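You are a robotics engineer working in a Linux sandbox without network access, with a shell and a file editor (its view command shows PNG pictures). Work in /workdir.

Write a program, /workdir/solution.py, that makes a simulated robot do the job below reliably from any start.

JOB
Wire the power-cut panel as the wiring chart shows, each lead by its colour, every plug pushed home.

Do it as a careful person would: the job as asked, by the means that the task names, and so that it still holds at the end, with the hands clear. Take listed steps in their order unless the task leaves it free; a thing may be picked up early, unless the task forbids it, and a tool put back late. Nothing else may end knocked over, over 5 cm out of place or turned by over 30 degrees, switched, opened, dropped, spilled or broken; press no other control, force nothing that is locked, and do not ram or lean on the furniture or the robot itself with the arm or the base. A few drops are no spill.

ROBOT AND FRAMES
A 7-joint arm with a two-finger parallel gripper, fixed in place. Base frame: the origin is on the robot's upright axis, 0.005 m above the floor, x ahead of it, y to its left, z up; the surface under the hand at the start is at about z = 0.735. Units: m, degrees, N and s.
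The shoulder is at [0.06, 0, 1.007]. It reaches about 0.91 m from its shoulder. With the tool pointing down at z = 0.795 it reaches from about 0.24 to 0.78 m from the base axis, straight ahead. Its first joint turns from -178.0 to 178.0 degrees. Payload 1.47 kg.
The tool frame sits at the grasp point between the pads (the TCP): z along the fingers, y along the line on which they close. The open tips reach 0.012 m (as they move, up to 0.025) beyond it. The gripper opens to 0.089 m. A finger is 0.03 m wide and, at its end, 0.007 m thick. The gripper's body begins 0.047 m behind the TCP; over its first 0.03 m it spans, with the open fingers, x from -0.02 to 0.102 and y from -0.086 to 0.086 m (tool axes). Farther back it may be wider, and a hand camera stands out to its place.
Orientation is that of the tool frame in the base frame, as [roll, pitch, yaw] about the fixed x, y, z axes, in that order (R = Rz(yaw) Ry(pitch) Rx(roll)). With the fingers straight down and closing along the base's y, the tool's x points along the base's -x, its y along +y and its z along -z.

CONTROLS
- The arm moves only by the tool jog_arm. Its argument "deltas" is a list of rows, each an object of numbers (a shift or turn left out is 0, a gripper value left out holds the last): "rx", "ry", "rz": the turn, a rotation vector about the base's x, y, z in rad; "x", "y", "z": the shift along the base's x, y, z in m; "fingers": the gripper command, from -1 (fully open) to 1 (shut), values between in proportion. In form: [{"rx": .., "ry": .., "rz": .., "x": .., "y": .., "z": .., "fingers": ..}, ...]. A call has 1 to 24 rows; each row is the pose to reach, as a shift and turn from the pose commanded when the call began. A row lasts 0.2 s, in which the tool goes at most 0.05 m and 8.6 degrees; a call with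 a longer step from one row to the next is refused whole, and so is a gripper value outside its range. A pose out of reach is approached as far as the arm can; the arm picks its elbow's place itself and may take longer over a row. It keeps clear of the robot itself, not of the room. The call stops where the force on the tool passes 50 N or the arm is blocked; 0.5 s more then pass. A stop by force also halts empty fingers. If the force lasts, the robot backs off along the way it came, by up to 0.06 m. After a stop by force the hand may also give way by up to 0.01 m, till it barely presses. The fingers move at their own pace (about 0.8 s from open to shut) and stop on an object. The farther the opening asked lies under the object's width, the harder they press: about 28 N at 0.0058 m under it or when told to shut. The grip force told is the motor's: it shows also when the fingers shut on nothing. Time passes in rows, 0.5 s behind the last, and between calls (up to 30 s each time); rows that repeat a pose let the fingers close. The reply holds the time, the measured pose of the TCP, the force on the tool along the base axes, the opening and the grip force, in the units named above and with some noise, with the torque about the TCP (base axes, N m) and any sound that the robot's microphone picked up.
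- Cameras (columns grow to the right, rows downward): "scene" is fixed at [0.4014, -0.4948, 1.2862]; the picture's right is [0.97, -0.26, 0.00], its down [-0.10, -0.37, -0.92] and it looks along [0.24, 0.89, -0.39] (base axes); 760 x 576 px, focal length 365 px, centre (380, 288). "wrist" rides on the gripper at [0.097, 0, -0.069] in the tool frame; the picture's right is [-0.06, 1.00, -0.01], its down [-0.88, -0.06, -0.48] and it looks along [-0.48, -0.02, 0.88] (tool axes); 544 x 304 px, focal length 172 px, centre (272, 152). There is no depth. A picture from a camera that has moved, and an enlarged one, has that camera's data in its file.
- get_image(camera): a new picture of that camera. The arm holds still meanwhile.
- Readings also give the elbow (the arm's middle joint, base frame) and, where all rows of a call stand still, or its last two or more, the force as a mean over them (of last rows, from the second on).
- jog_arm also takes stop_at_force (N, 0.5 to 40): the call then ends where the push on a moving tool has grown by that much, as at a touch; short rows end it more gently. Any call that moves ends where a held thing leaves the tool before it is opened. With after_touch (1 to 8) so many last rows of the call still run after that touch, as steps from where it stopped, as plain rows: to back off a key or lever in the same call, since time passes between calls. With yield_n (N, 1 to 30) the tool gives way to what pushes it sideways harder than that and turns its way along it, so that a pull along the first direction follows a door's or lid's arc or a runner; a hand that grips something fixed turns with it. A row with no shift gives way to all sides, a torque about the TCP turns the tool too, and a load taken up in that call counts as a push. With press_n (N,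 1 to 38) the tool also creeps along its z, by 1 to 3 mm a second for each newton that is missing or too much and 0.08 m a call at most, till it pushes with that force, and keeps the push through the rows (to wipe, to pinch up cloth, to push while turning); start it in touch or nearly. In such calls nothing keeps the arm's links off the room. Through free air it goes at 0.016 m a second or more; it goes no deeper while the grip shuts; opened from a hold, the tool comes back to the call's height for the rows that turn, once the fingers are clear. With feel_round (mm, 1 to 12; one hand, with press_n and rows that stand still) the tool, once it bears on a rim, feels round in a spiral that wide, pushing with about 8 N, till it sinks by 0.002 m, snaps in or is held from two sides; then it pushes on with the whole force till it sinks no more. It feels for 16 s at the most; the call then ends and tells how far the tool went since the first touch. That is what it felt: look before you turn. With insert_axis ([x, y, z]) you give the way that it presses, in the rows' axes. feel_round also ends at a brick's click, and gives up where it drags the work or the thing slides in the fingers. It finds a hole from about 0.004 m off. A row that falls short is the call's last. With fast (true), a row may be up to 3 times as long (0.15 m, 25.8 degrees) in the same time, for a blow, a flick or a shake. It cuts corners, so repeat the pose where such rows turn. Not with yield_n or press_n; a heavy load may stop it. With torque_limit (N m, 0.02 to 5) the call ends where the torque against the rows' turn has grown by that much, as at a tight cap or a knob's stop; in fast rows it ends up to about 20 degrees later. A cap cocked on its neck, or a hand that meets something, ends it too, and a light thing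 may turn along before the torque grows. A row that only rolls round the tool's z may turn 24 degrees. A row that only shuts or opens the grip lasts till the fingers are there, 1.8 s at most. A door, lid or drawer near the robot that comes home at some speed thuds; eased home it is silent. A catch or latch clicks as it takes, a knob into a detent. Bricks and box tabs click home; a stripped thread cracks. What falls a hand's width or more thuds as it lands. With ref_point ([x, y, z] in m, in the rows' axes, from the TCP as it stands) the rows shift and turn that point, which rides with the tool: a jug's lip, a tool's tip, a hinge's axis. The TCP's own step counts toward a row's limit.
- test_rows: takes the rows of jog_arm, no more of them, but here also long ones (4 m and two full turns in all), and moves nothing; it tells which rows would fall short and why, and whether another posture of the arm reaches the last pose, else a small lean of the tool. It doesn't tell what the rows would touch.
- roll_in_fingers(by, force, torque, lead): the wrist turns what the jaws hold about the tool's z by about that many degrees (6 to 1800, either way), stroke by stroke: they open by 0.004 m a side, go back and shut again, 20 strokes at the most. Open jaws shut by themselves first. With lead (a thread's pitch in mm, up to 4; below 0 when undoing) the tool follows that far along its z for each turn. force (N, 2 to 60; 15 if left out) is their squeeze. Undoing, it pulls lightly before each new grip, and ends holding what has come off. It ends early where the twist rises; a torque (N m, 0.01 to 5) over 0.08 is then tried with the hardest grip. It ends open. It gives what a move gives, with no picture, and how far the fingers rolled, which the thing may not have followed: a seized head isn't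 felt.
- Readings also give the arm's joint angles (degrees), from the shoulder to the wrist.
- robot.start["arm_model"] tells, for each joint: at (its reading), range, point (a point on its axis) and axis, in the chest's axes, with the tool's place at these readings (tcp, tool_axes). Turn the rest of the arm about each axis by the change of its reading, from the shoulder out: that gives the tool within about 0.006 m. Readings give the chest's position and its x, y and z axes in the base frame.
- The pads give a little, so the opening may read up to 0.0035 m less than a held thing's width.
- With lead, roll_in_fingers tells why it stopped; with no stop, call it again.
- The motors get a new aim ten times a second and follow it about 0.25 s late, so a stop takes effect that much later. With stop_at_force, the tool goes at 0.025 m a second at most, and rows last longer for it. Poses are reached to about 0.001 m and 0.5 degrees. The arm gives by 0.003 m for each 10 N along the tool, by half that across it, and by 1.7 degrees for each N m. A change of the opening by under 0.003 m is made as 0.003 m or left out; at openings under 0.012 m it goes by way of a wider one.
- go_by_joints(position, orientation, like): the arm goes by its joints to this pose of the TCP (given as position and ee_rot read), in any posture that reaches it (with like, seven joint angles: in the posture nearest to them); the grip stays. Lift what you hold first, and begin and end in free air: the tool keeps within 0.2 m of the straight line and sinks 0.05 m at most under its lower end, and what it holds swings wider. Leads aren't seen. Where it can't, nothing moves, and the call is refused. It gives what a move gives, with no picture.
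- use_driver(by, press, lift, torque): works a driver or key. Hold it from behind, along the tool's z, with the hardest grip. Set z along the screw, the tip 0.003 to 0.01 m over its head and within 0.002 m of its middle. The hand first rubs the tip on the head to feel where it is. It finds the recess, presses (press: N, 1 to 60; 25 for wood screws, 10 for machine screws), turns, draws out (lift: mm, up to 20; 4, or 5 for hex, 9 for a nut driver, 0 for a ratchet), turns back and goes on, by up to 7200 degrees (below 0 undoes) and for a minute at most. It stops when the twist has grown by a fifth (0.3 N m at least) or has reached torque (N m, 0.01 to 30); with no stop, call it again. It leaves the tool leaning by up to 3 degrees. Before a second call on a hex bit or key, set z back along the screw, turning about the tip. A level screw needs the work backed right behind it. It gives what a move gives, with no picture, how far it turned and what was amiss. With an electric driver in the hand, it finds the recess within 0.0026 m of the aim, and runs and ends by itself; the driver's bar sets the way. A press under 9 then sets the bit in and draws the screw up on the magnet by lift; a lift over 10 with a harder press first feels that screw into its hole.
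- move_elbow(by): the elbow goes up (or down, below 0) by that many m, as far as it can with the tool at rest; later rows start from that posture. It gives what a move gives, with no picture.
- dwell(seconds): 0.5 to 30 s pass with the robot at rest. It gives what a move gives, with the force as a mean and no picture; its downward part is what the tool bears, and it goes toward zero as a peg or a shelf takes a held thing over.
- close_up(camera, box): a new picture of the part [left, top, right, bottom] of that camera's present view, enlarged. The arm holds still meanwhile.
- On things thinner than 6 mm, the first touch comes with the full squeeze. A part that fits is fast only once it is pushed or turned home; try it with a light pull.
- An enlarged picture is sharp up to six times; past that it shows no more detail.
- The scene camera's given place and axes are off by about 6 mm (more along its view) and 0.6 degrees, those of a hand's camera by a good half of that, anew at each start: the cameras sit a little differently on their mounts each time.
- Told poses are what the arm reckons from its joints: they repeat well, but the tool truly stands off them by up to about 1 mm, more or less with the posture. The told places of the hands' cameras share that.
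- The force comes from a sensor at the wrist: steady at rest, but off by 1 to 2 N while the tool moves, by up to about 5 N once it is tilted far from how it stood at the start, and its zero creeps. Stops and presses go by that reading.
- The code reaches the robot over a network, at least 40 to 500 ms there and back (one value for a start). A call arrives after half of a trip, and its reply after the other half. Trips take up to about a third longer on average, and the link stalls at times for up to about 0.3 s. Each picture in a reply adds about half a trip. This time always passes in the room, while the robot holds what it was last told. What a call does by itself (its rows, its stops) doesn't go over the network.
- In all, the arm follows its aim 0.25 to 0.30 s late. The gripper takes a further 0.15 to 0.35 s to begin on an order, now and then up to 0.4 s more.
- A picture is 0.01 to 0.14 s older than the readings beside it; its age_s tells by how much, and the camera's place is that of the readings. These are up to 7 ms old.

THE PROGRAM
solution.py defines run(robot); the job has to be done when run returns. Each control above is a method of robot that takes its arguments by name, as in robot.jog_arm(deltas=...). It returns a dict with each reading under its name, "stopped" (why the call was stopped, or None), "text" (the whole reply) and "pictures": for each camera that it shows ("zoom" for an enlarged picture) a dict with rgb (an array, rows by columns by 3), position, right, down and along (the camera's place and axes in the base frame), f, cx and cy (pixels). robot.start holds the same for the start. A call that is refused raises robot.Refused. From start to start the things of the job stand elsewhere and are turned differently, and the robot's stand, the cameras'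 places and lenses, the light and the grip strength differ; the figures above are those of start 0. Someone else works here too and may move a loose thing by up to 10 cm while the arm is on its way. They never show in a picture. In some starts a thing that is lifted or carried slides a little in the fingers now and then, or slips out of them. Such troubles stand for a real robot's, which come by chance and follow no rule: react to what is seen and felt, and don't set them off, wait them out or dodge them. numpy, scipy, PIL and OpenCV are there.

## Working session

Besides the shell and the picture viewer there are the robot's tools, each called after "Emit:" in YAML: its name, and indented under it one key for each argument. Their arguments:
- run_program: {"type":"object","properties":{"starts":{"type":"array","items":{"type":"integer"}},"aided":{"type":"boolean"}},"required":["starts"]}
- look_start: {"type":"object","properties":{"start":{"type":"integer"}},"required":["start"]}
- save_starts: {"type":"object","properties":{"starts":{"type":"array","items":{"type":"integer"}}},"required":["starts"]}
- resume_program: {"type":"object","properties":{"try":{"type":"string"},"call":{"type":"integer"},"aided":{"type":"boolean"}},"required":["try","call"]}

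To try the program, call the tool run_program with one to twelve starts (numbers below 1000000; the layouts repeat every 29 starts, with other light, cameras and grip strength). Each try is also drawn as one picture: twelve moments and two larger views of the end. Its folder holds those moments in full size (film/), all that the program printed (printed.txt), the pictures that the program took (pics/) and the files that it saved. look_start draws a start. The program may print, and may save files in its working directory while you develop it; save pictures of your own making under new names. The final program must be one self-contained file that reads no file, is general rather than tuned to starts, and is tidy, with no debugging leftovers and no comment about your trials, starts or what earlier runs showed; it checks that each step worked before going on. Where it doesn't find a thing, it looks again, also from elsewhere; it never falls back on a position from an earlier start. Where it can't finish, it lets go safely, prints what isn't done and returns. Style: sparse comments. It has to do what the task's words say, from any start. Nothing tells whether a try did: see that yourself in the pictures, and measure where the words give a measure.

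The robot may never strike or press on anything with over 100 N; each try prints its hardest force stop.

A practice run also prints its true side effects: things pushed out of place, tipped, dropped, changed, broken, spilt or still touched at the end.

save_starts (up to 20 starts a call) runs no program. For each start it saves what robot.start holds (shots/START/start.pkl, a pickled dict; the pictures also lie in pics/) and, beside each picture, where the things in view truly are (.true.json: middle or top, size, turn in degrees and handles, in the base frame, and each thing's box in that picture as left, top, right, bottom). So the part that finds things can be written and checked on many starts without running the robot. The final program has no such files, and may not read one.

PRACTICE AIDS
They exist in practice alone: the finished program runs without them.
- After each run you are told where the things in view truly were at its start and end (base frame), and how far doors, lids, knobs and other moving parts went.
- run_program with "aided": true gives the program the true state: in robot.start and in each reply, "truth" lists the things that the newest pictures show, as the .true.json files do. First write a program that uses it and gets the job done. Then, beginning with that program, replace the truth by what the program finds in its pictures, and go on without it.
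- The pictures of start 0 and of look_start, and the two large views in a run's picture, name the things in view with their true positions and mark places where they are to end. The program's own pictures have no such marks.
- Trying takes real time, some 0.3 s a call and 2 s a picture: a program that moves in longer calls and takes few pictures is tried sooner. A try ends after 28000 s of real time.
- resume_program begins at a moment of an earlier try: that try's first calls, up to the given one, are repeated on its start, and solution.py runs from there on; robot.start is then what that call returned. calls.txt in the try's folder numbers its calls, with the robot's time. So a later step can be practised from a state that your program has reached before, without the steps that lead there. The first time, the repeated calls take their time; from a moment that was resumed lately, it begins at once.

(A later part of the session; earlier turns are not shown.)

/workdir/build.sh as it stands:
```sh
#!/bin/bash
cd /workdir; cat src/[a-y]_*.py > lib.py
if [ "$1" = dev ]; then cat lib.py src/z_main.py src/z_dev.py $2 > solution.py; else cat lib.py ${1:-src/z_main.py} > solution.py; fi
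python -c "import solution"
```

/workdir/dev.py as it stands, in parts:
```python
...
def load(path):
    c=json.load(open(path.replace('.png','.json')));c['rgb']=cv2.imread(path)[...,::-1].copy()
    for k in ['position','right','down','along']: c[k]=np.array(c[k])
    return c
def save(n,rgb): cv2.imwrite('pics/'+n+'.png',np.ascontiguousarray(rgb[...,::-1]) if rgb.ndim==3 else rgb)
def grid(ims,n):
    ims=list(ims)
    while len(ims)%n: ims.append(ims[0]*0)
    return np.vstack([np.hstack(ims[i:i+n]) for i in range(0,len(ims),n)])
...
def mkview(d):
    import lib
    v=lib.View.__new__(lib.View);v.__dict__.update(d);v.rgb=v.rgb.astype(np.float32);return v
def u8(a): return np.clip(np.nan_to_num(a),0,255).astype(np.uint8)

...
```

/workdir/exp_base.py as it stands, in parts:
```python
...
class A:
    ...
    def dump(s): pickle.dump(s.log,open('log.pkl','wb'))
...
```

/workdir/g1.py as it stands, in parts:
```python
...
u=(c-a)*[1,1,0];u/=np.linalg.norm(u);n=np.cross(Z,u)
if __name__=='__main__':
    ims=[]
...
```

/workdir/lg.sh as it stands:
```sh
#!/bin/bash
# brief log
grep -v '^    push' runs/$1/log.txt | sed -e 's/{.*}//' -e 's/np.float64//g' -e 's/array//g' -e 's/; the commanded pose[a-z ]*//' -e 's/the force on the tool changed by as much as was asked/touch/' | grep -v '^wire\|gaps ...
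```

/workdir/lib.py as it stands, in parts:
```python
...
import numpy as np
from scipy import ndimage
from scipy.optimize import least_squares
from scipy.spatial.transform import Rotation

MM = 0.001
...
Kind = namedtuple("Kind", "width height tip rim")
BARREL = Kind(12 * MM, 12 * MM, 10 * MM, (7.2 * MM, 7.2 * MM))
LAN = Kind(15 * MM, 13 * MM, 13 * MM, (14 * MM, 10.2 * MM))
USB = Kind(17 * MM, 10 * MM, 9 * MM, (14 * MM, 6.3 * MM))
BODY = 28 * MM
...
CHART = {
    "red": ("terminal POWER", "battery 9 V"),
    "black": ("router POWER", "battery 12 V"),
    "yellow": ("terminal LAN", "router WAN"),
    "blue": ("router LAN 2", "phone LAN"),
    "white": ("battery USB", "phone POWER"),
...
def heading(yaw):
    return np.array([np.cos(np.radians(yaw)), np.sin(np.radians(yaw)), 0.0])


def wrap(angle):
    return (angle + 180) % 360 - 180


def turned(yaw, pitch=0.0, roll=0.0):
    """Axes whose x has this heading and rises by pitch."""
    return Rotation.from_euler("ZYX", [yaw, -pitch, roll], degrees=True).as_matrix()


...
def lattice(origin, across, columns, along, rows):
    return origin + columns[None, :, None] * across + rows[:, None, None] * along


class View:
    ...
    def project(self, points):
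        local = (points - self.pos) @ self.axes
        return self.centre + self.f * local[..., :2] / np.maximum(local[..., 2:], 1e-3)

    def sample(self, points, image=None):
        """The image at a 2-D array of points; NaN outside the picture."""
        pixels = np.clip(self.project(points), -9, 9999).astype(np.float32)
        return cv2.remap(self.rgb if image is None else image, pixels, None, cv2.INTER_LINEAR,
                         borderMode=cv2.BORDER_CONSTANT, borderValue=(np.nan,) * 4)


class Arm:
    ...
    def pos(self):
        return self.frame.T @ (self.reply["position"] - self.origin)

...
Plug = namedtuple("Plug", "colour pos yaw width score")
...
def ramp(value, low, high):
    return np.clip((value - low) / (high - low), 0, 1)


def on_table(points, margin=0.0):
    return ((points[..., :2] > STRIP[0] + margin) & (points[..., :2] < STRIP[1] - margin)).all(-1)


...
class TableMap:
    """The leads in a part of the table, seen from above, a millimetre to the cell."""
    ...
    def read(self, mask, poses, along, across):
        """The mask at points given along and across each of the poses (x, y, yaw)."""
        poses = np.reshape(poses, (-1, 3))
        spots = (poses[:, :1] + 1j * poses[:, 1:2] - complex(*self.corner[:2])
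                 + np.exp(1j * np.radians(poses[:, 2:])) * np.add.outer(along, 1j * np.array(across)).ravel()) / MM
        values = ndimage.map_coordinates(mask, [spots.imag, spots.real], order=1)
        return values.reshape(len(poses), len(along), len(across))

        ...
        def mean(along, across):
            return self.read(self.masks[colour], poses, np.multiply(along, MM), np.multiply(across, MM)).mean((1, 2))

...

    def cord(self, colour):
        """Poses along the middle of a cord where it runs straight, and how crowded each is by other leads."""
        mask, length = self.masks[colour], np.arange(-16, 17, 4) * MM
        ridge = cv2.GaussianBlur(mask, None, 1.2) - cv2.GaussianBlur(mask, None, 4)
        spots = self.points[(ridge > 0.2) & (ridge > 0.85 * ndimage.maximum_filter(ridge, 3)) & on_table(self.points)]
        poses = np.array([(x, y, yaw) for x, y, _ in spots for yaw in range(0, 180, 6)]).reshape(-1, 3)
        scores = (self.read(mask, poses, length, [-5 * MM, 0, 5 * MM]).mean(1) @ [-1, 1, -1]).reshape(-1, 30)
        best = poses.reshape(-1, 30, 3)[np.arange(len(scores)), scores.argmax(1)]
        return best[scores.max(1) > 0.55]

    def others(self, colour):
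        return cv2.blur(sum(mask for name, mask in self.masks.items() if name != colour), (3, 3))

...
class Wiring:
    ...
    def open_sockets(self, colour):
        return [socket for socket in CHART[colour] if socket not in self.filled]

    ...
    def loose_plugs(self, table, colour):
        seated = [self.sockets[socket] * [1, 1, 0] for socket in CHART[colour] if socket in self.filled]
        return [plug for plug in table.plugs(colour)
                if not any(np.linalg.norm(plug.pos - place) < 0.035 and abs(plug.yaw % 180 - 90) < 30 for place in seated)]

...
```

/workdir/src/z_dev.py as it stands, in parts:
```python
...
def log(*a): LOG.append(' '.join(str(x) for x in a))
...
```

View /workdir/pics/m1.png

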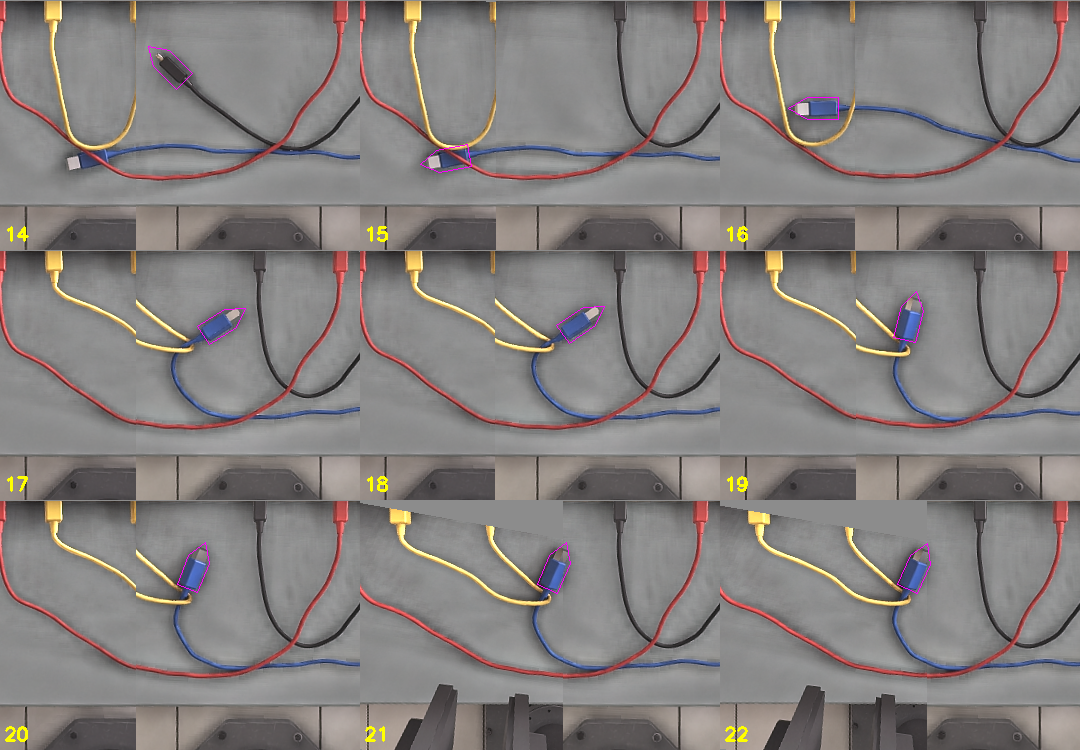

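```bash
cd /workdir && cp -r src src_015 && python - <<'E'
s=open('src/a_base.py').read()
s=s.replace("from scipy import ndimage\n","from scipy import ndimage, sparse\n")
s=s.replace("from scipy.spatial.transform import Rotation\n","from scipy.spatial.distance import cdist\nfrom scipy.spatial.transform import Rotation\n")
open('src/a_base.py','w').write(s)
s=open('src/c_leads.py').read()
a=s.index("    def cord(self, colour):");b=s.index("    def others(self, colour):")
s=s[:a]+'''    def follow(self, colour, start, end=None):
        """The way of a cord from one point to another, or else to where it is last seen."""
        own, points = cv2.GaussianBlur(self.masks[colour], None, 1)[::2, ::2], self.points[::2, ::2]
        if colour in ("black", "white"):
            own = own * np.where(on_table(points, -4 * MM), 1, 0.3)
        hidden = 0.4 * np.minimum(1, self.others(colour)[::2, ::2])
        cost, index = (1 / (np.maximum(own, hidden) ** 2 + 0.02)).ravel(), np.arange(own.size).reshape(own.shape)
        links = [(index[:, :-1], index[:, 1:], 1), (index[:-1], index[1:], 1),
                 (index[:-1, :-1], index[1:, 1:], 1.41), (index[:-1, 1:], index[1:, :-1], 1.41)]
        graph = sum(sparse.csr_matrix((size * (cost[a] + cost[b]).ravel() / 2, (a.ravel(), b.ravel())), (own.size,) * 2)
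                    for a, b, size in links)
        points = points.reshape(-1, 3) * [1, 1, 0]
        effort, previous = sparse.csgraph.dijkstra(graph, False, cdist([start], points).argmin(), True)
        if end is None:
            seen = np.flatnonzero(own.ravel() > 0.5)
            seen = np.r_[effort.argmin(), seen[effort[seen].argsort()]]
            way = [seen[np.r_[np.diff(effort[seen]) > 400, True].argmax()]]
        else:
            way = [cdist([end], points).argmin()]
        while previous[way[-1]] >= 0:
            way.append(previous[way[-1]])
        return points[way[::-1]]

'''+s[b:]
open('src/c_leads.py','w').write(s)
E
./build.sh dev
cat > t11.py <<'E'
import dev,pickle,numpy as np,glob,cv2,time,sys
from lib import *
def spaced(points,step):
    s=np.r_[0,np.cumsum(np.linalg.norm(np.diff(points,axis=0),axis=1))]
    t=np.linspace(0,s[-1],max(2,round(s[-1]/step)+1))
    return np.transpose([np.interp(t,s,c) for c in points.T])
out={}
for f in sorted(glob.glob('runs/015*/data.pkl')):
    R=[]
    for n,s in enumerate(pickle.load(open(f,'rb'))['surveys'][:24]):
        m=TableMap([dev.mkview(v) for v in s['views']],(-0.12,-0.25),(0.91,0))
        w=Wiring(None,s['sockets']);w.filled=s['filled'];leads={}
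        for c in CHART:
            so=w.open_sockets(c);pl=w.loose_plugs(m,c)[:len(so)] if so else []
            pl.sort(key=lambda p:(-p.width,p.pos[0]))
            if len(pl)==1 and len(so)==2 and pl[0].yaw<90: so.reverse()
            d=dict(zip(so,pl))
            ends=[Plug(c,s['sockets'][k]*[1,1,0]-0.014*Y,90,0,1) if k in w.filled else d.get(k) for k in CHART[c]]
            if c=='green': ends.append(Plug(c,np.array([0.755,0.02,0]),110,0,1))
            rev=ends[0] is None
            e=ends[::-1] if rev else ends
            if e[0] is None: continue
            tails=[p and p.pos-0.024*heading(p.yaw) for p in e]
            way=m.follow(c,*tails)
            way=spaced(ndimage.gaussian_filter1d(spaced(np.vstack([e[0].pos,way]+([e[1].pos] if e[1] else [])),0.002),2,axis=0,mode='nearest'),0.005)
            leads[c]=(ends,way[::-1] if rev else way)
        R.append(dict(leads=leads,filled=s['filled'],sockets=s['sockets'],im=np.clip(np.exp(m.contrast)*140,0,255).astype(np.uint8)))
    out[f]=R;print(f,{c:'%d+-%d'%(np.median(l:=[len(r['leads'][c][1])*5 for r in R if c in r['leads']]),np.std(l)) for c in CHART},flush=True)
pickle.dump(out,open('paths.pkl','wb'))
E
time python t11.py
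```

```text
runs/015_start2/data.pkl {'red': '537+-2', 'black': '327+-4', 'yellow': '302+-42', 'blue': '637+-4', 'white': '280+-1', 'green': '395+-2'}
runs/015_start3/data.pkl {'red': '535+-2', 'black': '330+-1', 'yellow': '300+-3', 'blue': '635+-3', 'white': '275+-30', 'green': '395+-1'}
runs/015_start4/data.pkl {'red': '535+-1', 'black': '325+-2', 'yellow': '180+-49', 'blue': '635+-2', 'white': '275+-49', 'green': '405+-1'}
runs/015_start5/data.pkl {'red': '535+-3', 'black': '320+-2', 'yellow': '295+-56', 'blue': '640+-3', 'white': '275+-2', 'green': '400+-2'}
runs/015_start6/data.pkl {'red': '540+-7', 'black': '325+-3', 'yellow': '300+-61', 'blue': '630+-3', 'white': '280+-56', 'green': '395+-2'}
runs/015_start7/data.pkl {'red': '535+-0', 'black': '325+-4', 'yellow': '300+-50', 'blue': '640+-4', 'white': '272+-4', 'green': '405+-4'}
runs/015_start8/data.pkl {'red': '535+-0', 'black': '220+-126', 'yellow': '175+-48', 'blue': '635+-4', 'white': '275+-30', 'green': '405+-1'}
runs/015_start9/data.pkl {'red': '535+-6', 'black': '325+-2', 'yellow': '305+-40', 'blue': '635+-5', 'white': '280+-1', 'green': '400+-0'}
real	1m16.030s
user	1m15.753s
sys	0m0.392s
```

```bash
cd /workdir && cat > t12.py <<'E'
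import dev,pickle,numpy as np,glob,cv2,time,sys
from lib import *
D=pickle.load(open('paths.pkl','rb'))
def spaced(points,step):
    s=np.r_[0,np.cumsum(np.linalg.norm(np.diff(points,axis=0),axis=1))]
    t=np.linspace(0,s[-1],max(2,round(s[-1]/step)+1))
    return np.transpose([np.interp(t,s,c) for c in points.T])
L={'red':535,'black':327,'yellow':302,'blue':637,'white':278,'green':400}
cases=[]
for f,R in D.items():
    for n,(a,b) in enumerate(zip(R,R[1:])):
        for so in b['filled']-a['filled']:
            c=next(c for c in CHART if so in CHART[c]);i=CHART[c].index(so)
            if c not in a['leads']: continue
            pa,pb=a['leads'][c][1],b['leads'][c][1]
            if abs(len(pa)*5-L[c])>15 or abs(len(pb)*5-L[c])>15: continue
            fixed=c=='green' or CHART[c][1-i] in a['filled']
            if i: pa,pb=pa[::-1],pb[::-1]
            cases.append((f[9:16],n,so,spaced(pa,0.01),spaced(pb,0.01),a['sockets'][so],fixed))
def swing(path,place,fixed,stiff=1e-3,lift=0.15,plugw=3,steps=12,keep=0.0):
    points=path[:,0]+1j*path[:,1]
    links=np.diff(points);size,angles=abs(links).mean(),np.unwrap(np.angle(links));n=len(angles)
    start,first,far,last=points[0],angles[0],points[-1],angles[-1]
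    target=complex(place[0],place[1]-BODY/2);turn=np.radians(wrap(-90-np.degrees(first)))
    bend=np.diff(np.eye(n),axis=0)*np.sqrt(stiff*np.r_[30,5,np.ones(n-5),5,30])[:,None]
    rest=keep*bend@angles
    drag=ramp(np.arange(n)*size,lift-0.05,lift+0.05)+0.02;drag[-3:]*=plugw
    for part in np.r_[np.linspace(0,1,steps+1)[1:],1]:
        head,before=start+part*(target-start),points[1:]
        for k in range(3):
            links=size*np.exp(1j*angles);now=head+np.cumsum(links);J=np.tri(n)*1j*links
            w=np.sqrt(drag*0.01/(abs(now-before)+0.002)) if k else np.sqrt(drag)
            if fixed: w[-2:]=30
            A=np.vstack([(w[:,None]*J).real,(w[:,None]*J).imag,bend,10*np.eye(1,n)])
            r=np.r_[(w*(before-now)).real,(w*(before-now)).imag,rest-bend@angles,10*(first+part*turn-angles[0])]
            angles=angles+np.linalg.solve(A.T@A+1e-5*np.eye(n),A.T@r)
        points=head+np.r_[0,np.cumsum(size*np.exp(1j*angles))]
    return np.c_[points.real,points.imag,0*points.real]
def ev(**k):
    e=[];e2=[]
    for f,n,so,pa,pb,pl,fixed in cases:
        p=swing(pa,pl,fixed,**k)
        e.append(cdist(p,pb).min(1).max()*1000)
        if not fixed:e2.append(np.linalg.norm(p[-1]-pb[-1])*1000)
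    return np.percentile(e,[50,90]).round(),np.percentile(e2,[50,90]).round()
if __name__=='__main__':
    print(len(cases))
    for stiff in (3e-3,1e-2,3e-2,0.1):
        for lift in (0.1,0.2):
            for keep in (0,0.6):
                t=time.time();print(stiff,lift,keep,ev(stiff=stiff,lift=lift,keep=keep),round((time.time()-t)/len(cases),3))
E
OMP_NUM_THREADS=1 python t12.py
```

```text
68
0.003 0.1 0 (array([36., 76.]), array([30., 61.])) 0.003
0.003 0.1 0.6 (array([36., 76.]), array([30., 60.])) 0.003
0.003 0.2 0 (array([37., 71.]), array([29., 60.])) 0.003
0.003 0.2 0.6 (array([36., 71.]), array([28., 60.])) 0.003
0.01 0.1 0 (array([34., 64.]), array([31., 52.])) 0.003
0.01 0.1 0.6 (array([33., 67.]), array([30., 52.])) 0.003
0.01 0.2 0 (array([29., 61.]), array([29., 54.])) 0.003
0.01 0.2 0.6 (array([26., 63.]), array([29., 51.])) 0.003
0.03 0.1 0 (array([25., 53.]), array([31., 46.])) 0.003
0.03 0.1 0.6 (array([24., 50.]), array([31., 45.])) 0.003
0.03 0.2 0 (array([25., 48.]), array([28., 43.])) 0.003
0.03 0.2 0.6 (array([22., 46.]), array([28., 42.])) 0.003
0.1 0.1 0 (array([24., 43.]), array([26., 44.])) 0.003
0.1 0.1 0.6 (array([18., 40.]), array([23., 36.])) 0.003
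0.1 0.2 0 (array([21., 42.]), array([21., 46.])) 0.003
0.1 0.2 0.6 (array([16., 41.]), array([19., 35.])) 0.003
```

```bash
cd /workdir && cat > t13.py <<'E'
from t12 import *
import itertools
def swing(path,place,fixed,stiff=1e-3,lift=0.15,plugw=3,steps=12,keep=0.0,back=0.04):
    points=path[:,0]+1j*path[:,1]
    links=np.diff(points);size,angles=abs(links).mean(),np.unwrap(np.angle(links));n=len(angles)
    start,first,far,last=points[0],angles[0],points[-1],angles[-1]
    target=complex(place[0],place[1]-BODY/2);turn=np.radians(wrap(-90-np.degrees(first)))
    bend=np.diff(np.eye(n),axis=0)*np.sqrt(stiff*np.r_[30,5,np.ones(n-5),5,30])[:,None]
    rest=keep*bend@angles
    drag=ramp(np.arange(n)*size,lift-0.05,lift+0.05)+0.02;drag[-3:]*=plugw
    parts=np.linspace(0,1,steps+1)[1:]
    for head,part in zip(np.r_[start+parts*(target-1j*back-start),target-0.5j*back,target],np.r_[parts,1,1]):
        before=points[1:]
        for k in range(3):
            links=size*np.exp(1j*angles);now=head+np.cumsum(links);J=np.tri(n)*1j*links
            w=np.sqrt(drag*0.01/(abs(now-before)+0.002)) if k else np.sqrt(drag)
            if fixed: w[-2:]=30
            A=np.vstack([(w[:,None]*J).real,(w[:,None]*J).imag,bend,10*np.eye(1,n)])
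            r=np.r_[(w*(before-now)).real,(w*(before-now)).imag,rest-bend@angles,10*(first+part*turn-angles[0])]
            angles=angles+np.linalg.solve(A.T@A+1e-5*np.eye(n),A.T@r)
        points=head+np.r_[0,np.cumsum(size*np.exp(1j*angles))]
    return np.c_[points.real,points.imag,0*points.real]
import t12;t12.swing=swing
res=[]
for stiff,lift,keep,back,plugw in itertools.product((0.03,0.1,0.3,1),(0.1,0.25),(0.5,0.75,1),(0,0.04),(1,4)):
    k=dict(stiff=stiff,lift=lift,keep=keep,back=back,plugw=plugw);r=ev(**k);res.append((np.sum(r),k,r))
res.sort(key=lambda r:r[0])
for r in res[:8]:print(r)
ims=[]
for f,n,so,pa,pb,pl,fixed in cases[:36]:
    im=np.full((130,360,3),255,np.uint8)
    for p,c in ((pa,(170,170,170)),(pb,(0,150,0)),(swing(pa,pl,fixed,**res[0][1]),(255,0,0))):
        cv2.polylines(im,[np.c_[(p[:,0]+0.06)*400,-p[:,1]*400+5].round().astype(np.int32)],False,c,1,cv2.LINE_AA)
    ims.append(im[:115])
dev.save('m1',dev.grid(ims,4))
E
OMP_NUM_THREADS=1 python t13.py
```

```text
(np.float64(109.0), {'stiff': 0.1, 'lift': 0.1, 'keep': 0.75, 'back': 0.04, 'plugw': 4}, (array([16., 39.]), array([19., 35.])))
(np.float64(110.0), {'stiff': 0.1, 'lift': 0.1, 'keep': 0.5, 'back': 0.04, 'plugw': 4}, (array([17., 37.]), array([21., 35.])))
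(np.float64(111.0), {'stiff': 0.1, 'lift': 0.1, 'keep': 1, 'back': 0.04, 'plugw': 4}, (array([16., 42.]), array([19., 34.])))
(np.float64(112.0), {'stiff': 0.1, 'lift': 0.25, 'keep': 0.75, 'back': 0, 'plugw': 4}, (array([17., 40.]), array([20., 35.])))
(np.float64(113.0), {'stiff': 0.1, 'lift': 0.25, 'keep': 0.5, 'back': 0, 'plugw': 4}, (array([20., 37.]), array([22., 34.])))
(np.float64(115.0), {'stiff': 0.03, 'lift': 0.25, 'keep': 0.5, 'back': 0, 'plugw': 1}, (array([19., 42.]), array([21., 33.])))
(np.float64(115.0), {'stiff': 0.03, 'lift': 0.25, 'keep': 0.75, 'back': 0, 'plugw': 1}, (array([19., 41.]), array([20., 35.])))
(np.float64(115.0), {'stiff': 0.1, 'lift': 0.1, 'keep': 0.5, 'back': 0, 'plugw': 4}, (array([18., 39.]), array([23., 35.])))
```

View /workdir/pics/m1.png

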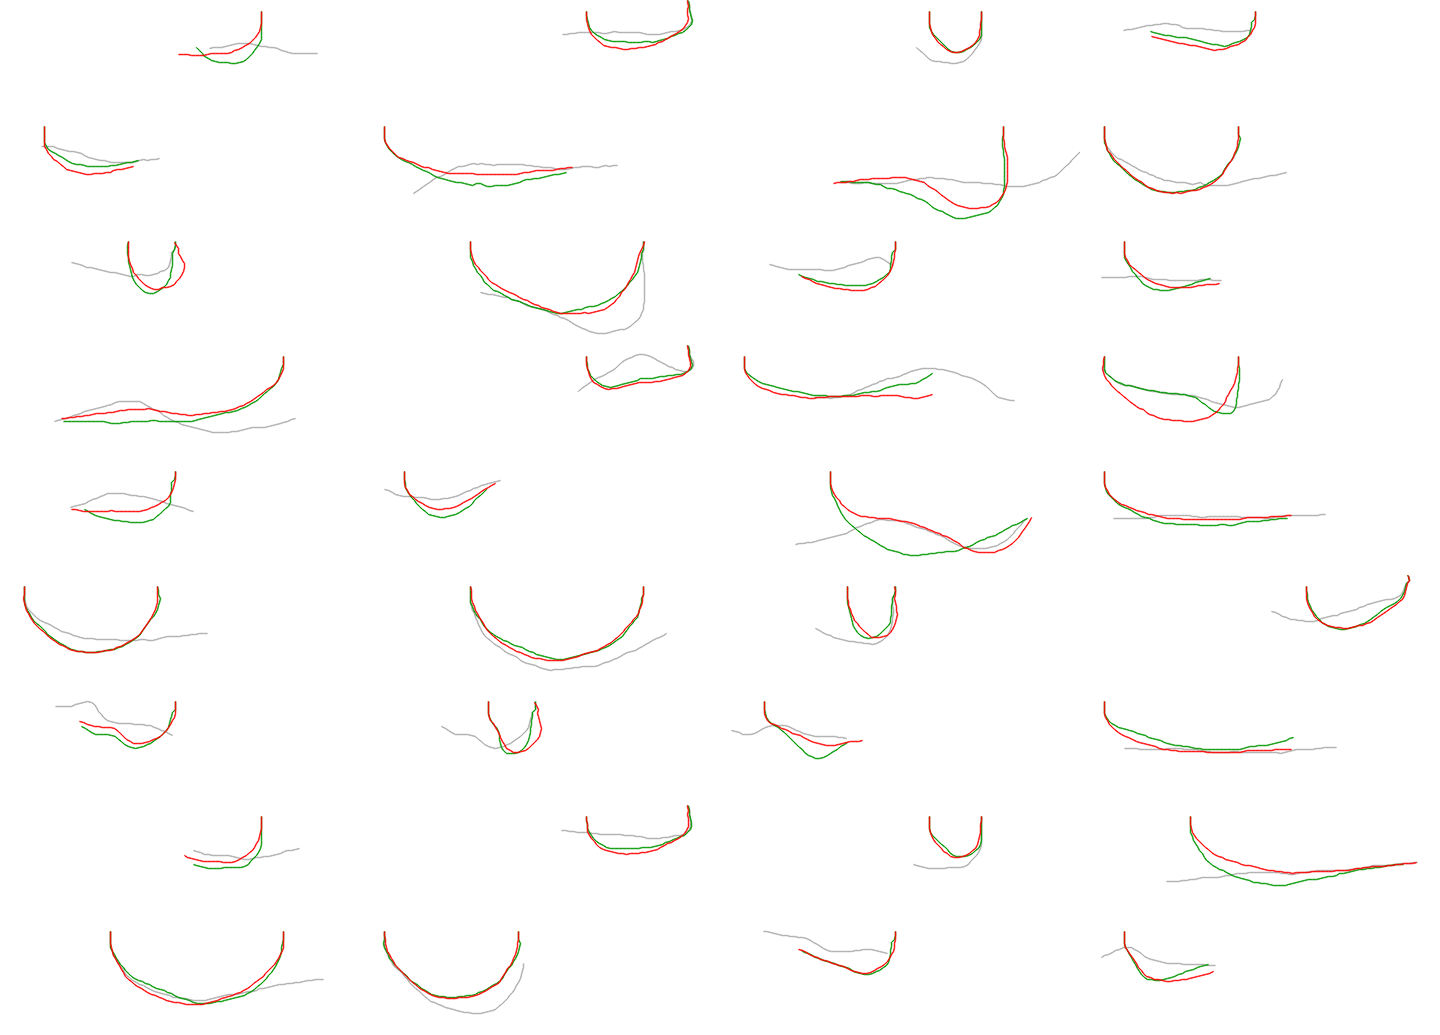

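```bash
cd /workdir && cat > t14.py <<'E'
import dev,pickle,numpy as np,glob,cv2,time,sys,os
from lib import *
np.set_printoptions(precision=1,suppress=True)
H=[]
for f in sorted(glob.glob('runs/01[4-9]*/data.pkl')):
    for h in pickle.load(open(f,'rb'))['held']:
        h['f']=f[5:16];H.append(h)
pickle.dump(H,open('held.pkl','wb'))
ims=[]
for h in H:
    if not h['t']: continue
    e=(h['t'][0]-h['c'])*1000
    if abs(e[1])>2.2 or abs(e[2])>1.7 or abs(h['t'][2]-90)>3:
        print(h['f'],h['colour'],e,h['t'][1:3],h['lean'])
        v=dev.mkview(h['view']);im=dev.u8(v.rgb).copy();k=Kind(*h['kind'])
        for a in (-1,1):
            for b,c in ((-1,1),(1,1),(1,-1)):
                p=v.project(h['c']+[a*k.width/2,b*0.014,c*k.height/2]);cv2.circle(im,tuple(int(round(x)) for x in p),2,(255,0,255),-1)
        ims.append(im[:,192:352])
print(len(H))
dev.save('m1',dev.grid(ims,7))
E
python t14.py; ./lg.sh 015_start5 | sed -n '/survey 6 /,/survey 7 /p'; ./lg.sh 015_start8 | sed -n '/survey 12 /,/survey 16 /p'
```

```text
014_start0/ white [-1.   0.4  0.9] (90, 86) 8
014_start0/ yellow [-81.8  33.1 -26.7] (90, 90) 8
015_start3/ white [-2.1  1.5  5. ] (91, 90) 8
015_start5/ yellow [0.5 0.6 1.5] (90, 95) 8
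015_start5/ red [-0.5 -0.7  3.9] (91, 81) 8
015_start5/ blue [-0.1 -0.1  0.2] (90, 94) 8
015_start6/ yellow [ 0.  -0.8 -0.4] (90, 94) 8
015_start6/ black [-0.4 -2.   2. ] (90, 83) 8
015_start6/ yellow [0.7 0.6 1.6] (89, 85) 8
015_start9/ white [ 0.2 -1.3  1.9] (90, 82) 8
015_start9/ white [0.6 0.4 3.4] (91, 92) 8
113
--- survey 6 t=334
choose red12(459,-102,8;0.82) battery 9 V 
  take [ 453.5 -103.1   30.8] [9.8 8.  0. ] True off [-0.1 -0.3  1. ] o 11.9 [-0.7  0.3 -0.2]
  held True (([-0.5, -0.7,  3.9]), (91, 81, [0.797, 0.816])) o 11.9
--- survey 7 t=399
--- survey 12 t=585
choose green12(435,-44,225;0.84) battery LIGHT 
  place (([501.9, -66.1,  26. ]), ((45.0), 0, 0, 0.018000000000000002))
  take [431.9 -45.6  26. ] [45.  0.  0.] True off [-0.4  0.4  0.4] o 11.9 [ 0.2  0.2 -0.1]
move_clear green12(434,-43,225;0.87) True
--- survey 13 t=618
choose green12(457,-66,238;0.83) battery LIGHT 
  place (([504.3, -66.1,  26. ]), ((43.5), 0, 0, 0.018000000000000002))
  take [454.9 -68.1  26. ] [58.5  0.   0. ] True off [0.1 0.3 0.7] o 11.9 [0.7 0.2 0.1]
move_clear green12(457,-65,238;0.87) True
--- survey 14 t=649
choose green12(459,-66,240;0.81) battery LIGHT 
  place (([506.9, -66.1,  26. ]), ((45.75), 0, 0, 0.018000000000000002))
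  take [457.5 -68.6  26. ] [60.8  0.   0. ] True off [-0.1  0.4  0.3] o 11.9 [ 0.4  0.3 -0.1]
move_clear green12(459,-66,241;0.89) True
--- survey 15 t=680
choose green12(459,-67,241;0.82) battery LIGHT 
  place (([507.9, -66.1,  26. ]), ((45.75), 0, 0, 0.018000000000000002))
  take [458.5 -68.9  26. ] [60.8  0.   0. ] True off [-0.2  0.3 -0.5] o 11.9 [ 0.5  0.2 -0. ]
move_clear green12(460,-66,241;0.89) True
--- survey 16 t=711
```

View /workdir/pics/m1.png

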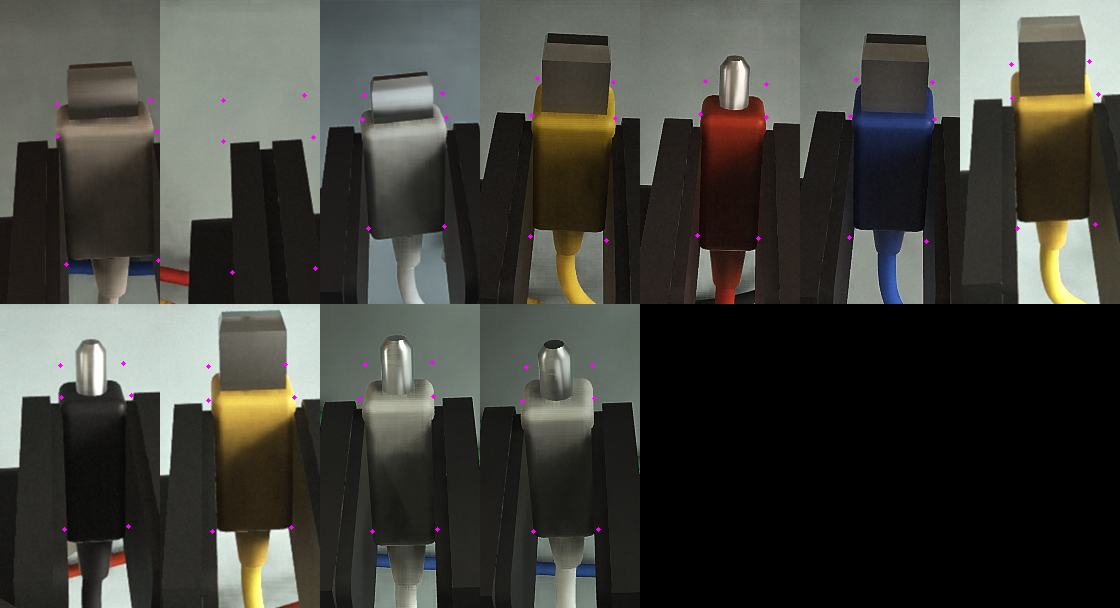

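```bash
cd /workdir && cat > t15.py <<'E'
import dev,pickle,numpy as np,glob,cv2,time,sys,os
from lib import *
np.set_printoptions(precision=1,suppress=True)
H=[h for h in pickle.load(open('held.pkl','rb')) if h['t'] and np.linalg.norm(h['t'][0]-h['c'])<0.02]
ims=[];seen=set()
for h in H:
    key=(h['f'],tuple(h['kind'][:2]))
    if key in seen or h['f'] not in ('015_start2/','015_start7/'): continue
    seen.add(key)
    v=dev.mkview(h['view']);k=Kind(*h['kind']);im=cv2.resize(dev.u8(v.rgb*1.3),None,fx=2.5,fy=2.5,interpolation=cv2.INTER_CUBIC)
    A=turned(90,h['t'][2]-90);c=h['t'][0].copy();c[0]=h['c'][0]
    tw,th=(np.array(k.rim)-2*MM)/2
    for a in (-1,1):
        for q in ((-.014,a*k.width/2,k.height/2),(.014,a*k.width/2,k.height/2),(.014,a*k.width/2,-k.height/2),(.014,a*tw,th),(.014+k.tip,a*tw,th),(.014+k.tip,a*tw,-th)):
            p=(v.project(c+A@q)+.5)*2.5-.5;cv2.circle(im,tuple(int(round(x)) for x in p),2,(255,0,255),-1)
    ims.append(im[80:720,530:830])
dev.save('m1',dev.grid(ims[:4],4))
E
python t15.py
```

```text
(no output)
```

View /workdir/pics/m1.png

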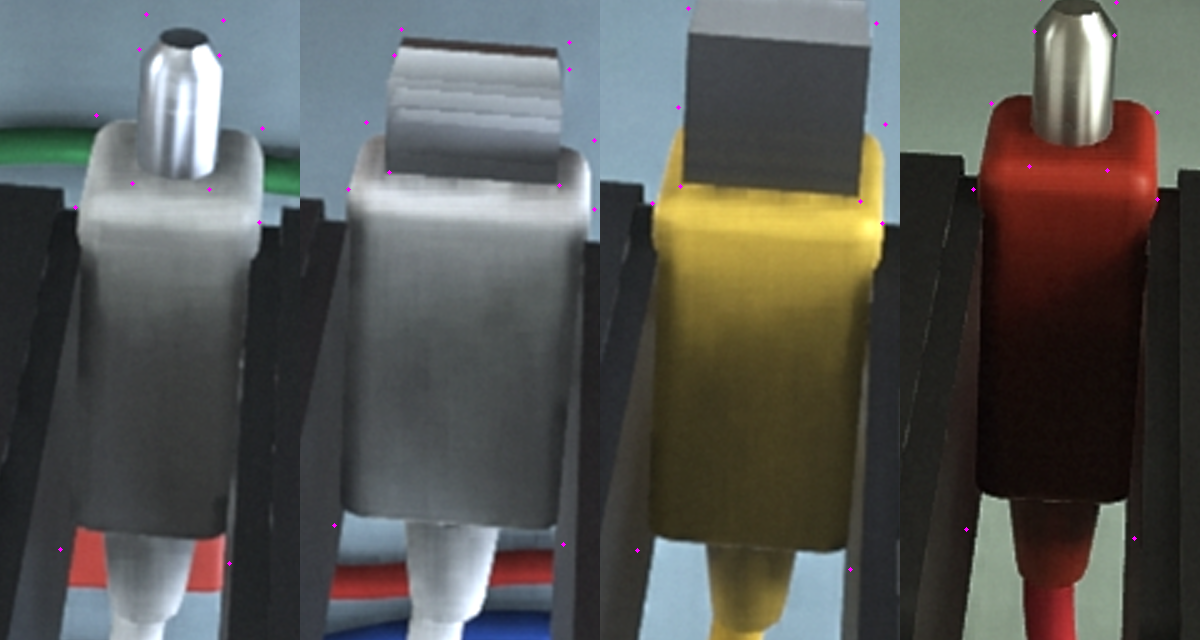

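```bash
cd /workdir && cat > t15.py <<'E'
import dev,pickle,numpy as np,glob,cv2,time,sys,os
from lib import *
np.set_printoptions(precision=1,suppress=True)
H=[h for h in pickle.load(open('held.pkl','rb')) if h['t'] and np.linalg.norm(h['t'][0]-h['c'])<0.02]
def edges(kind):
    w,h=kind.width/2,kind.height/2;tw,th=np.array(kind.rim)/2-MM
    end=(BODY/2+kind.tip,-th+MM,0,0.4*tw)
    return [(-BODY/2+0.8*MM,h-0.8*MM,3.6*MM,w-1.5*MM),(BODY/2-0.8*MM,-h+0.8*MM,tw+0.3*MM,w-MM),(BODY/2,th,0,0.5*tw),end]
out={}
for h in H:
    v=dev.mkview(h['view']);k=Kind(*h['kind']);A=turned(90,h['t'][2]-90);c=h['t'][0].copy();c[0]=h['c'][0]
    img=np.log(cv2.GaussianBlur(v.rgb,None,0.8)+20)
    row=[]
    for x,z,a,b in edges(k):
        ys=np.r_[np.linspace(a,b,4),-np.linspace(a,b,4)];xs=np.arange(-6,6.01,0.1)*MM
        p=lattice(c+A@[x,0,z],A[:,0],xs,A[:,1],ys)
        g=np.linalg.norm(np.gradient(v.sample(p,img).mean(0),axis=0),axis=1)*10
        row.append(np.r_[g,9])
    out.setdefault(k.width,[]).append(np.concatenate(row))
im=np.vstack([np.vstack(o+[o[0]*0+9]) for o in out.values()])
for w,o in out.items():
    m=np.nanmean(o,0).reshape(4,-1)[:,:-1];print(w,(m[:,35:86].argmax(1)-25)/10,m.max(1))
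dev.save('m1',cv2.resize(dev.u8(np.sqrt(im)*200),None,fx=2,fy=4,interpolation=0))
E
python t15.py
```

```text
0.012 [ 0.4  0.2  0.  -2.5] [1.2 0.8 0.7 1. ]
0.017 [-0.2 -2.5 -0.7 -0.8] [0.7 0.4 0.9 1.1]
0.015 [-0.3 -0.3 -0.1 -2.3] [1.1 0.4 0.6 0.9]
```

View /workdir/pics/m1.png

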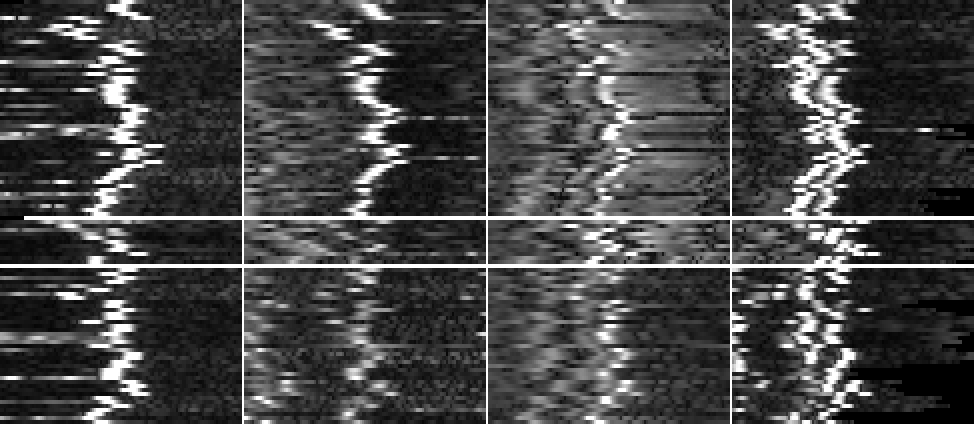

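```bash
cd /workdir && cat > t15.py <<'E'
import dev,pickle,numpy as np,glob,cv2,time,sys,os
from lib import *
np.set_printoptions(precision=1,suppress=True)
H=[h for h in pickle.load(open('held.pkl','rb')) if h['t']]
def held_pose(view, middle, kind, sa=1.2,su=2.5,sp=7):
    (w, h), (tip_w, tip_h) = np.array(kind[:2]) / 2 / MM, np.array(kind.rim) / 2 / MM - 1
    end, taper = 14 + kind.tip / MM, {BARREL: 1.2, LAN: 1.7, USB: 1.5}[kind]
    edges = [(-13.2, h - 0.8, 3.6, w - 1.5), (13.2, 0.8 - h, tip_w + 0.3, w - 1), (14, tip_h, 0, tip_w / 2),
             (end, tip_h - taper, 0, 0.4 * tip_w), (end, taper - tip_h, 0, 0.4 * tip_w)]
    image, along = np.log(cv2.GaussianBlur(view.rgb, None, 0.8) + 20), np.arange(-32, 45, 0.1)
    ahead, up, pitch = np.mgrid[-6:6.1:0.25, -6:8.1:0.25, -20:20.1:0.5].reshape(3, -1)
    eye = complex(*(view.pos - middle)[1:] / MM)
    fit = 0
    for y, z, inner, outer in edges:
        across = np.outer([-1, 1], np.linspace(inner, outer, 4)).ravel()
        strip = view.sample(lattice(middle, Y, along * MM, X, across * MM), image).mean(0)
        contrast = np.tanh(np.nan_to_num(np.linalg.norm(np.gradient(strip, 0.1, axis=0), axis=1))/1.5)
        ray = ahead + 1j * up + complex(y, z) * np.exp(1j * np.radians(pitch)) - eye
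        fit = fit + np.interp(eye.real - eye.imag * ray.real / ray.imag, along, contrast)
    best = (fit - 0.15 * np.sqrt(1+(ahead / sa) ** 2 + (up / su) ** 2 + (pitch / sp) ** 2)).argmax()
    return ahead[best],up[best],pitch[best],fit[best]
R=[]
for h in H:
    k=Kind(*h['kind']);r=held_pose(dev.mkview(h['view']),h['c'],k);e=(h['t'][0]-h['c'])*1000;p=h['t'][2]-90
    L=np.radians(14+k.tip*1000)
    R.append([e[2]+p*L,r[1]+r[2]*L,p,r[2],e[1],r[0],r[3],k.width*1000])
    x=R[-1]
    if abs(x[0])>2 or abs(x[1])>2 or abs(p)>3 or abs(r[2])>3 or r[3]<2.5: print(h['f'],h['colour'],h['lean'],np.array(x))
R=np.array(R);R=R[abs(R[:,0])<10]
for w in (12,15,17):
    r=R[R[:,7]==w];print(w,'tip',np.mean(r[:,1]-r[:,0]).round(1),np.std(r[:,1]-r[:,0]).round(1),np.std(r[:,0]).round(1),'pitch',np.mean(r[:,3]-r[:,2]).round(1),np.std(r[:,3]-r[:,2]).round(1),np.std(r[:,2]).round(1))
E
time python t15.py
```

```text
014_start0/ white 32 [ 0.8 -2.1 -2.  -7.5 -1.2 -1.2  3.1 12. ]
014_start0/ white 8 [-0.7  0.5 -4.  -2.5  0.4  1.8  3.3 17. ]
014_start0/ blue 8 [ 1.  -2.5  1.  -1.  -0.2 -2.   2.9 15. ]
014_start0/ yellow 8 [-0.1 -2.4  0.  -2.   0.7 -1.   3.1 15. ]
014_start0/ yellow 8 [-26.7   2.4   0.    4.   33.1  -0.8   1.   15. ]
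014_start0/ yellow 8 [-0.2 -3.7 -1.  -3.  -0.1 -2.   3.2 15. ]
014_start0/ red 8 [ 0.7  2.5  0.   3.5  0.9  1.8  3.2 12. ]
014_start0/ blue 8 [-1.8 -2.6 -3.  -4.  -0.3 -0.8  3.2 15. ]
014_start1/ white 26 [  0.1  -6.6   0.  -10.5   0.   -2.5   3.3  12. ]
014_start1/ black 8 [ 0.5  3.  -1.  -0.5 -1.2 -1.   3.3 12. ]
014_start1/ white 8 [-0.   4.1  0.   1.5  0.1  0.5  3.6 17. ]
014_start1/ yellow 8 [ 0.4 -2.2  0.  -3.   1.5 -1.5  3.  15. ]
014_start1/ red 8 [-0.   3.2  0.   0.  -0.3  0.   2.9 12. ]
014_start1/ red 8 [ 0.4  3.  -1.  -0.5 -0.3  0.   3.3 12. ]
015_start2/ yellow 8 [-0.8 -0.4 -1.  -2.5 -0.6  0.2  2.5 15. ]
015_start2/ red 8 [-0.1  2.   0.   3.  -0.4  0.2  2.7 12. ]
015_start2/ blue 14 [ 0.1  1.   0.  -0.5  0.4  0.8  2.4 15. ]
015_start2/ red 8 [ 0.9  5.1  1.   5.5 -0.2  2.   3.1 12. ]
015_start2/ blue 8 [ 0.6 10.4  2.  12.  -0.8  2.   3.3 15. ]
015_start3/ yellow 8 [ 0.2  9.7  0.  10.  -1.6  1.2  3.  15. ]
015_start3/ white 8 [ 5.   2.8  0.  -3.5  1.5 -0.2  3.7 17. ]
015_start3/ blue 14 [ 0.5 -3.4  0.  -4.   1.7 -1.   3.  15. ]
015_start3/ red 8 [ 1.   5.7  2.   6.5 -1.6  0.5  2.9 12. ]
015_start3/ red 20 [  0.1 -10.2   0.  -12.5   0.6  -3.5   3.9  12. ]
015_start3/ yellow 8 [-0.5 -5.4 -1.  -5.   1.4 -1.   3.4 15. ]
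015_start3/ blue 8 [-0.   9.7  0.  11.  -0.3  2.2  3.5 15. ]
015_start4/ yellow 8 [ 0.3 -2.7  0.  -2.   0.7 -1.5  2.7 15. ]
015_start4/ yellow 8 [  0.3  -4.2   0.  -12.    0.8  -1.    3.2  15. ]
015_start4/ red 8 [ 0.3  4.1  0.   4.5  0.6  1.5  2.9 12. ]
015_start4/ blue 8 [ 0.4  8.7  0.   9.5  1.   2.2  3.2 15. ]
015_start4/ black 8 [ 0.1  4.8  0.   5.  -1.   0.8  3.3 12. ]
015_start4/ white 8 [ 0.  -1.2 -2.  -3.5  0.2 -0.5  3.4 17. ]
015_start5/ black 8 [-0.4 -3.8  0.   4.   0.7 -1.8  3.7 12. ]
015_start5/ black 8 [-0.   2.7  0.   0.5 -1.2  1.2  3.3 12. ]
015_start5/ yellow 8 [ 0.4 -2.4  0.  -2.5  0.  -1.2  3.1 15. ]
015_start5/ red 8 [-0.3  5.8  0.   6.  -1.4  2.2  3.1 12. ]
015_start5/ yellow 8 [ 3.9 -0.1  5.   2.5  0.6 -1.   3.  15. ]
015_start5/ red 8 [ 0.2  2.1 -9.  -7.5 -0.7  1.   3.7 12. ]
015_start5/ white 8 [-0.3  2.2  0.   1.  -0.1  1.8  4.2 17. ]
015_start5/ blue 8 [ 2.1 -0.6  4.   2.5 -0.1 -1.   3.4 15. ]
015_start6/ black 8 [ 0.4  2.2  0.   1.  -0.1  1.2  3.6 12. ]
015_start6/ white 8 [-0.2  2.4  0.   1.  -1.1  0.5  2.9 12. ]
015_start6/ yellow 8 [ 1.5 -0.3  4.   3.  -0.8 -1.5  2.8 15. ]
015_start6/ black 8 [-0.9  0.9 -7.  -5.  -2.  -1.   3.7 12. ]
015_start6/ yellow 8 [-0.7 -2.5 -5.  -7.   0.6 -0.5  3.3 15. ]
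015_start7/ black 26 [ 0.3 -3.1  0.  -5.5  0.4  0.5  3.9 12. ]
015_start7/ yellow 8 [ 0.3 -2.7  0.  -3.   0.1 -0.5  3.6 15. ]
015_start7/ green 8 [ 0.8  3.4  0.   4.5  0.   1.8  3.3 12. ]
015_start7/ blue 8 [ 0.7 -4.6  0.  -5.   0.4 -1.   3.7 15. ]
015_start7/ black 8 [ 0.9  2.5  0.   0.5 -0.7  1.   3.7 12. ]
015_start7/ blue 8 [ 0.4 -4.1  0.  -5.5 -0.  -0.5  3.7 15. ]
015_start8/ yellow 8 [-0.8 -2.2  0.  -2.5 -0.7 -1.5  3.  15. ]
015_start8/ black 8 [-0.3  2.2  0.   0.5  0.1  2.   3.5 12. ]
015_start8/ red 8 [-1.   2.   0.   3.  -0.5 -0.2  3.  12. ]
015_start8/ blue 8 [-0.9 -6.1  0.  -6.5  1.1 -1.2  2.5 15. ]
015_start9/ black 8 [ 0.7  3.9  0.   1.  -0.1  1.5  3.3 12. ]
015_start9/ white 8 [-1.5 -2.1 -8.  -8.5 -1.3 -2.8  2.7 12. ]
015_start9/ white 8 [ 4.2 -3.4  2.  -4.   0.4 -4.   3.3 12. ]
015_start9/ blue 8 [ 0.1  9.2  0.   9.5  0.1  1.8  3.2 15. ]
015_start9/ green 8 [ 0.3  3.2  0.   3.5  0.1  0.5  3.1 12. ]
015_start9/ white 8 [ 0.2  2.9  0.   1.   0.1  0.8  3.9 17. ]
015_start9/ yellow 8 [-0.4 -2.7  0.  -3.   0.6 -1.5  3.3 15. ]
015_start9/ yellow 8 [ 0.2 -1.1 -2.  -4.   0.2 -1.   3.6 15. ]
015_start9/ black 8 [-0.1  3.   0.   0.5 -0.7  0.8  3.3 12. ]
12 tip 1.0 2.9 0.8 pitch 0.5 3.3 2.0
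15 tip -0.7 4.1 0.9 pitch -0.9 4.6 1.6
17 tip 1.1 1.8 1.5 pitch -0.1 1.5 1.3
real	0m6.064s
user	0m4.981s
sys	0m1.045s
```

```bash
cd /workdir && cat > t16.py <<'E'
import re,glob,numpy as np,collections,sys
for f in sorted(glob.glob('runs/%s*/log.txt'%sys.argv[1])):
    d=collections.defaultdict(list)
    for l in open(f):
        if l.startswith('    gaps'):
            for k,v in re.findall(r'(\S+)=(\S+)',l): d[k].append(np.nan if v=='None' else float(v))
    print(f[5:16],' '.join('%s[%.1f %.1f n%d/%d]'%(k,np.nanmin(v+[9]),np.nanmax(v+[-9]),np.isnan(v).sum(),len(v)) for k,v in d.items() if np.isnan(v).any() or np.abs(v).max()>1.8 or 'open' in k))
E
python t16.py 015; python - <<'E'
import dev,pickle,glob
from lib import *
rows=[]
for f in sorted(glob.glob('runs/015*/data.pkl')):
    s=pickle.load(open(f,'rb'))['surveys'][-1];views=[dev.mkview(v) for v in s['views']];ims=[]
    for c in CHART:
        for so in CHART[c]:
            p=s['sockets'][so];v=min(views,key=lambda v:abs(v.pos[0]-p[0]))
            ims.append(dev.u8(v.sample(lattice(p,X,np.arange(-.025,.025,.0005),Y,np.arange(.012,-.055,-.0005)))))
    rows.append(np.hstack(ims))
dev.save('m1',np.vstack(rows))
E
```

```text
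015_start2/ phone_POWER[1.3 3.0 n0/15] battery_12_V[-1.3 -1.0 n4/11] phone_LAN[-2.0 -1.5 n0/7] router_POWER[9.0 -9.0 n5/5]
015_start3/ phone_POWER[-2.2 1.0 n1/15] phone_LAN[-2.5 -1.3 n1/14] battery_USB[-1.5 -1.5 n12/13] router_POWER[9.0 -9.0 n4/4]
015_start4/ router_WAN[-2.0 -1.3 n0/13] phone_POWER[-0.5 2.0 n0/7]
015_start5/ terminal_LAN[-2.0 -1.3 n0/11] phone_POWER[-3.0 -1.8 n0/6]
015_start6/ phone_POWER[-2.7 1.8 n0/29]
015_start7/ terminal_LAN[-2.0 -1.5 n0/11] battery_9_V[-3.2 -1.3 n0/10] battery_USB[-3.5 -1.8 n0/8] phone_POWER[-4.8 -2.0 n0/7] battery_LIGHT[-2.5 -1.0 n0/6] phone_LAN[-2.0 -1.8 n0/5] router_POWER[-2.2 -1.0 n0/4] router_WAN[-2.0 -0.8 n0/3] router_LAN_2[-3.2 -3.2 n0/1]
015_start8/ battery_12_V[0.0 1.0 n3/17] router_POWER[-0.5 0.5 n13/15] phone_POWER[-1.0 2.0 n0/11]
015_start9/ terminal_LAN[-1.0 0.3 n6/21] terminal_POWER[-0.8 2.0 n0/19] router_WAN[-0.5 0.0 n10/17] router_POWER[-5.8 -0.5 n6/16]
```

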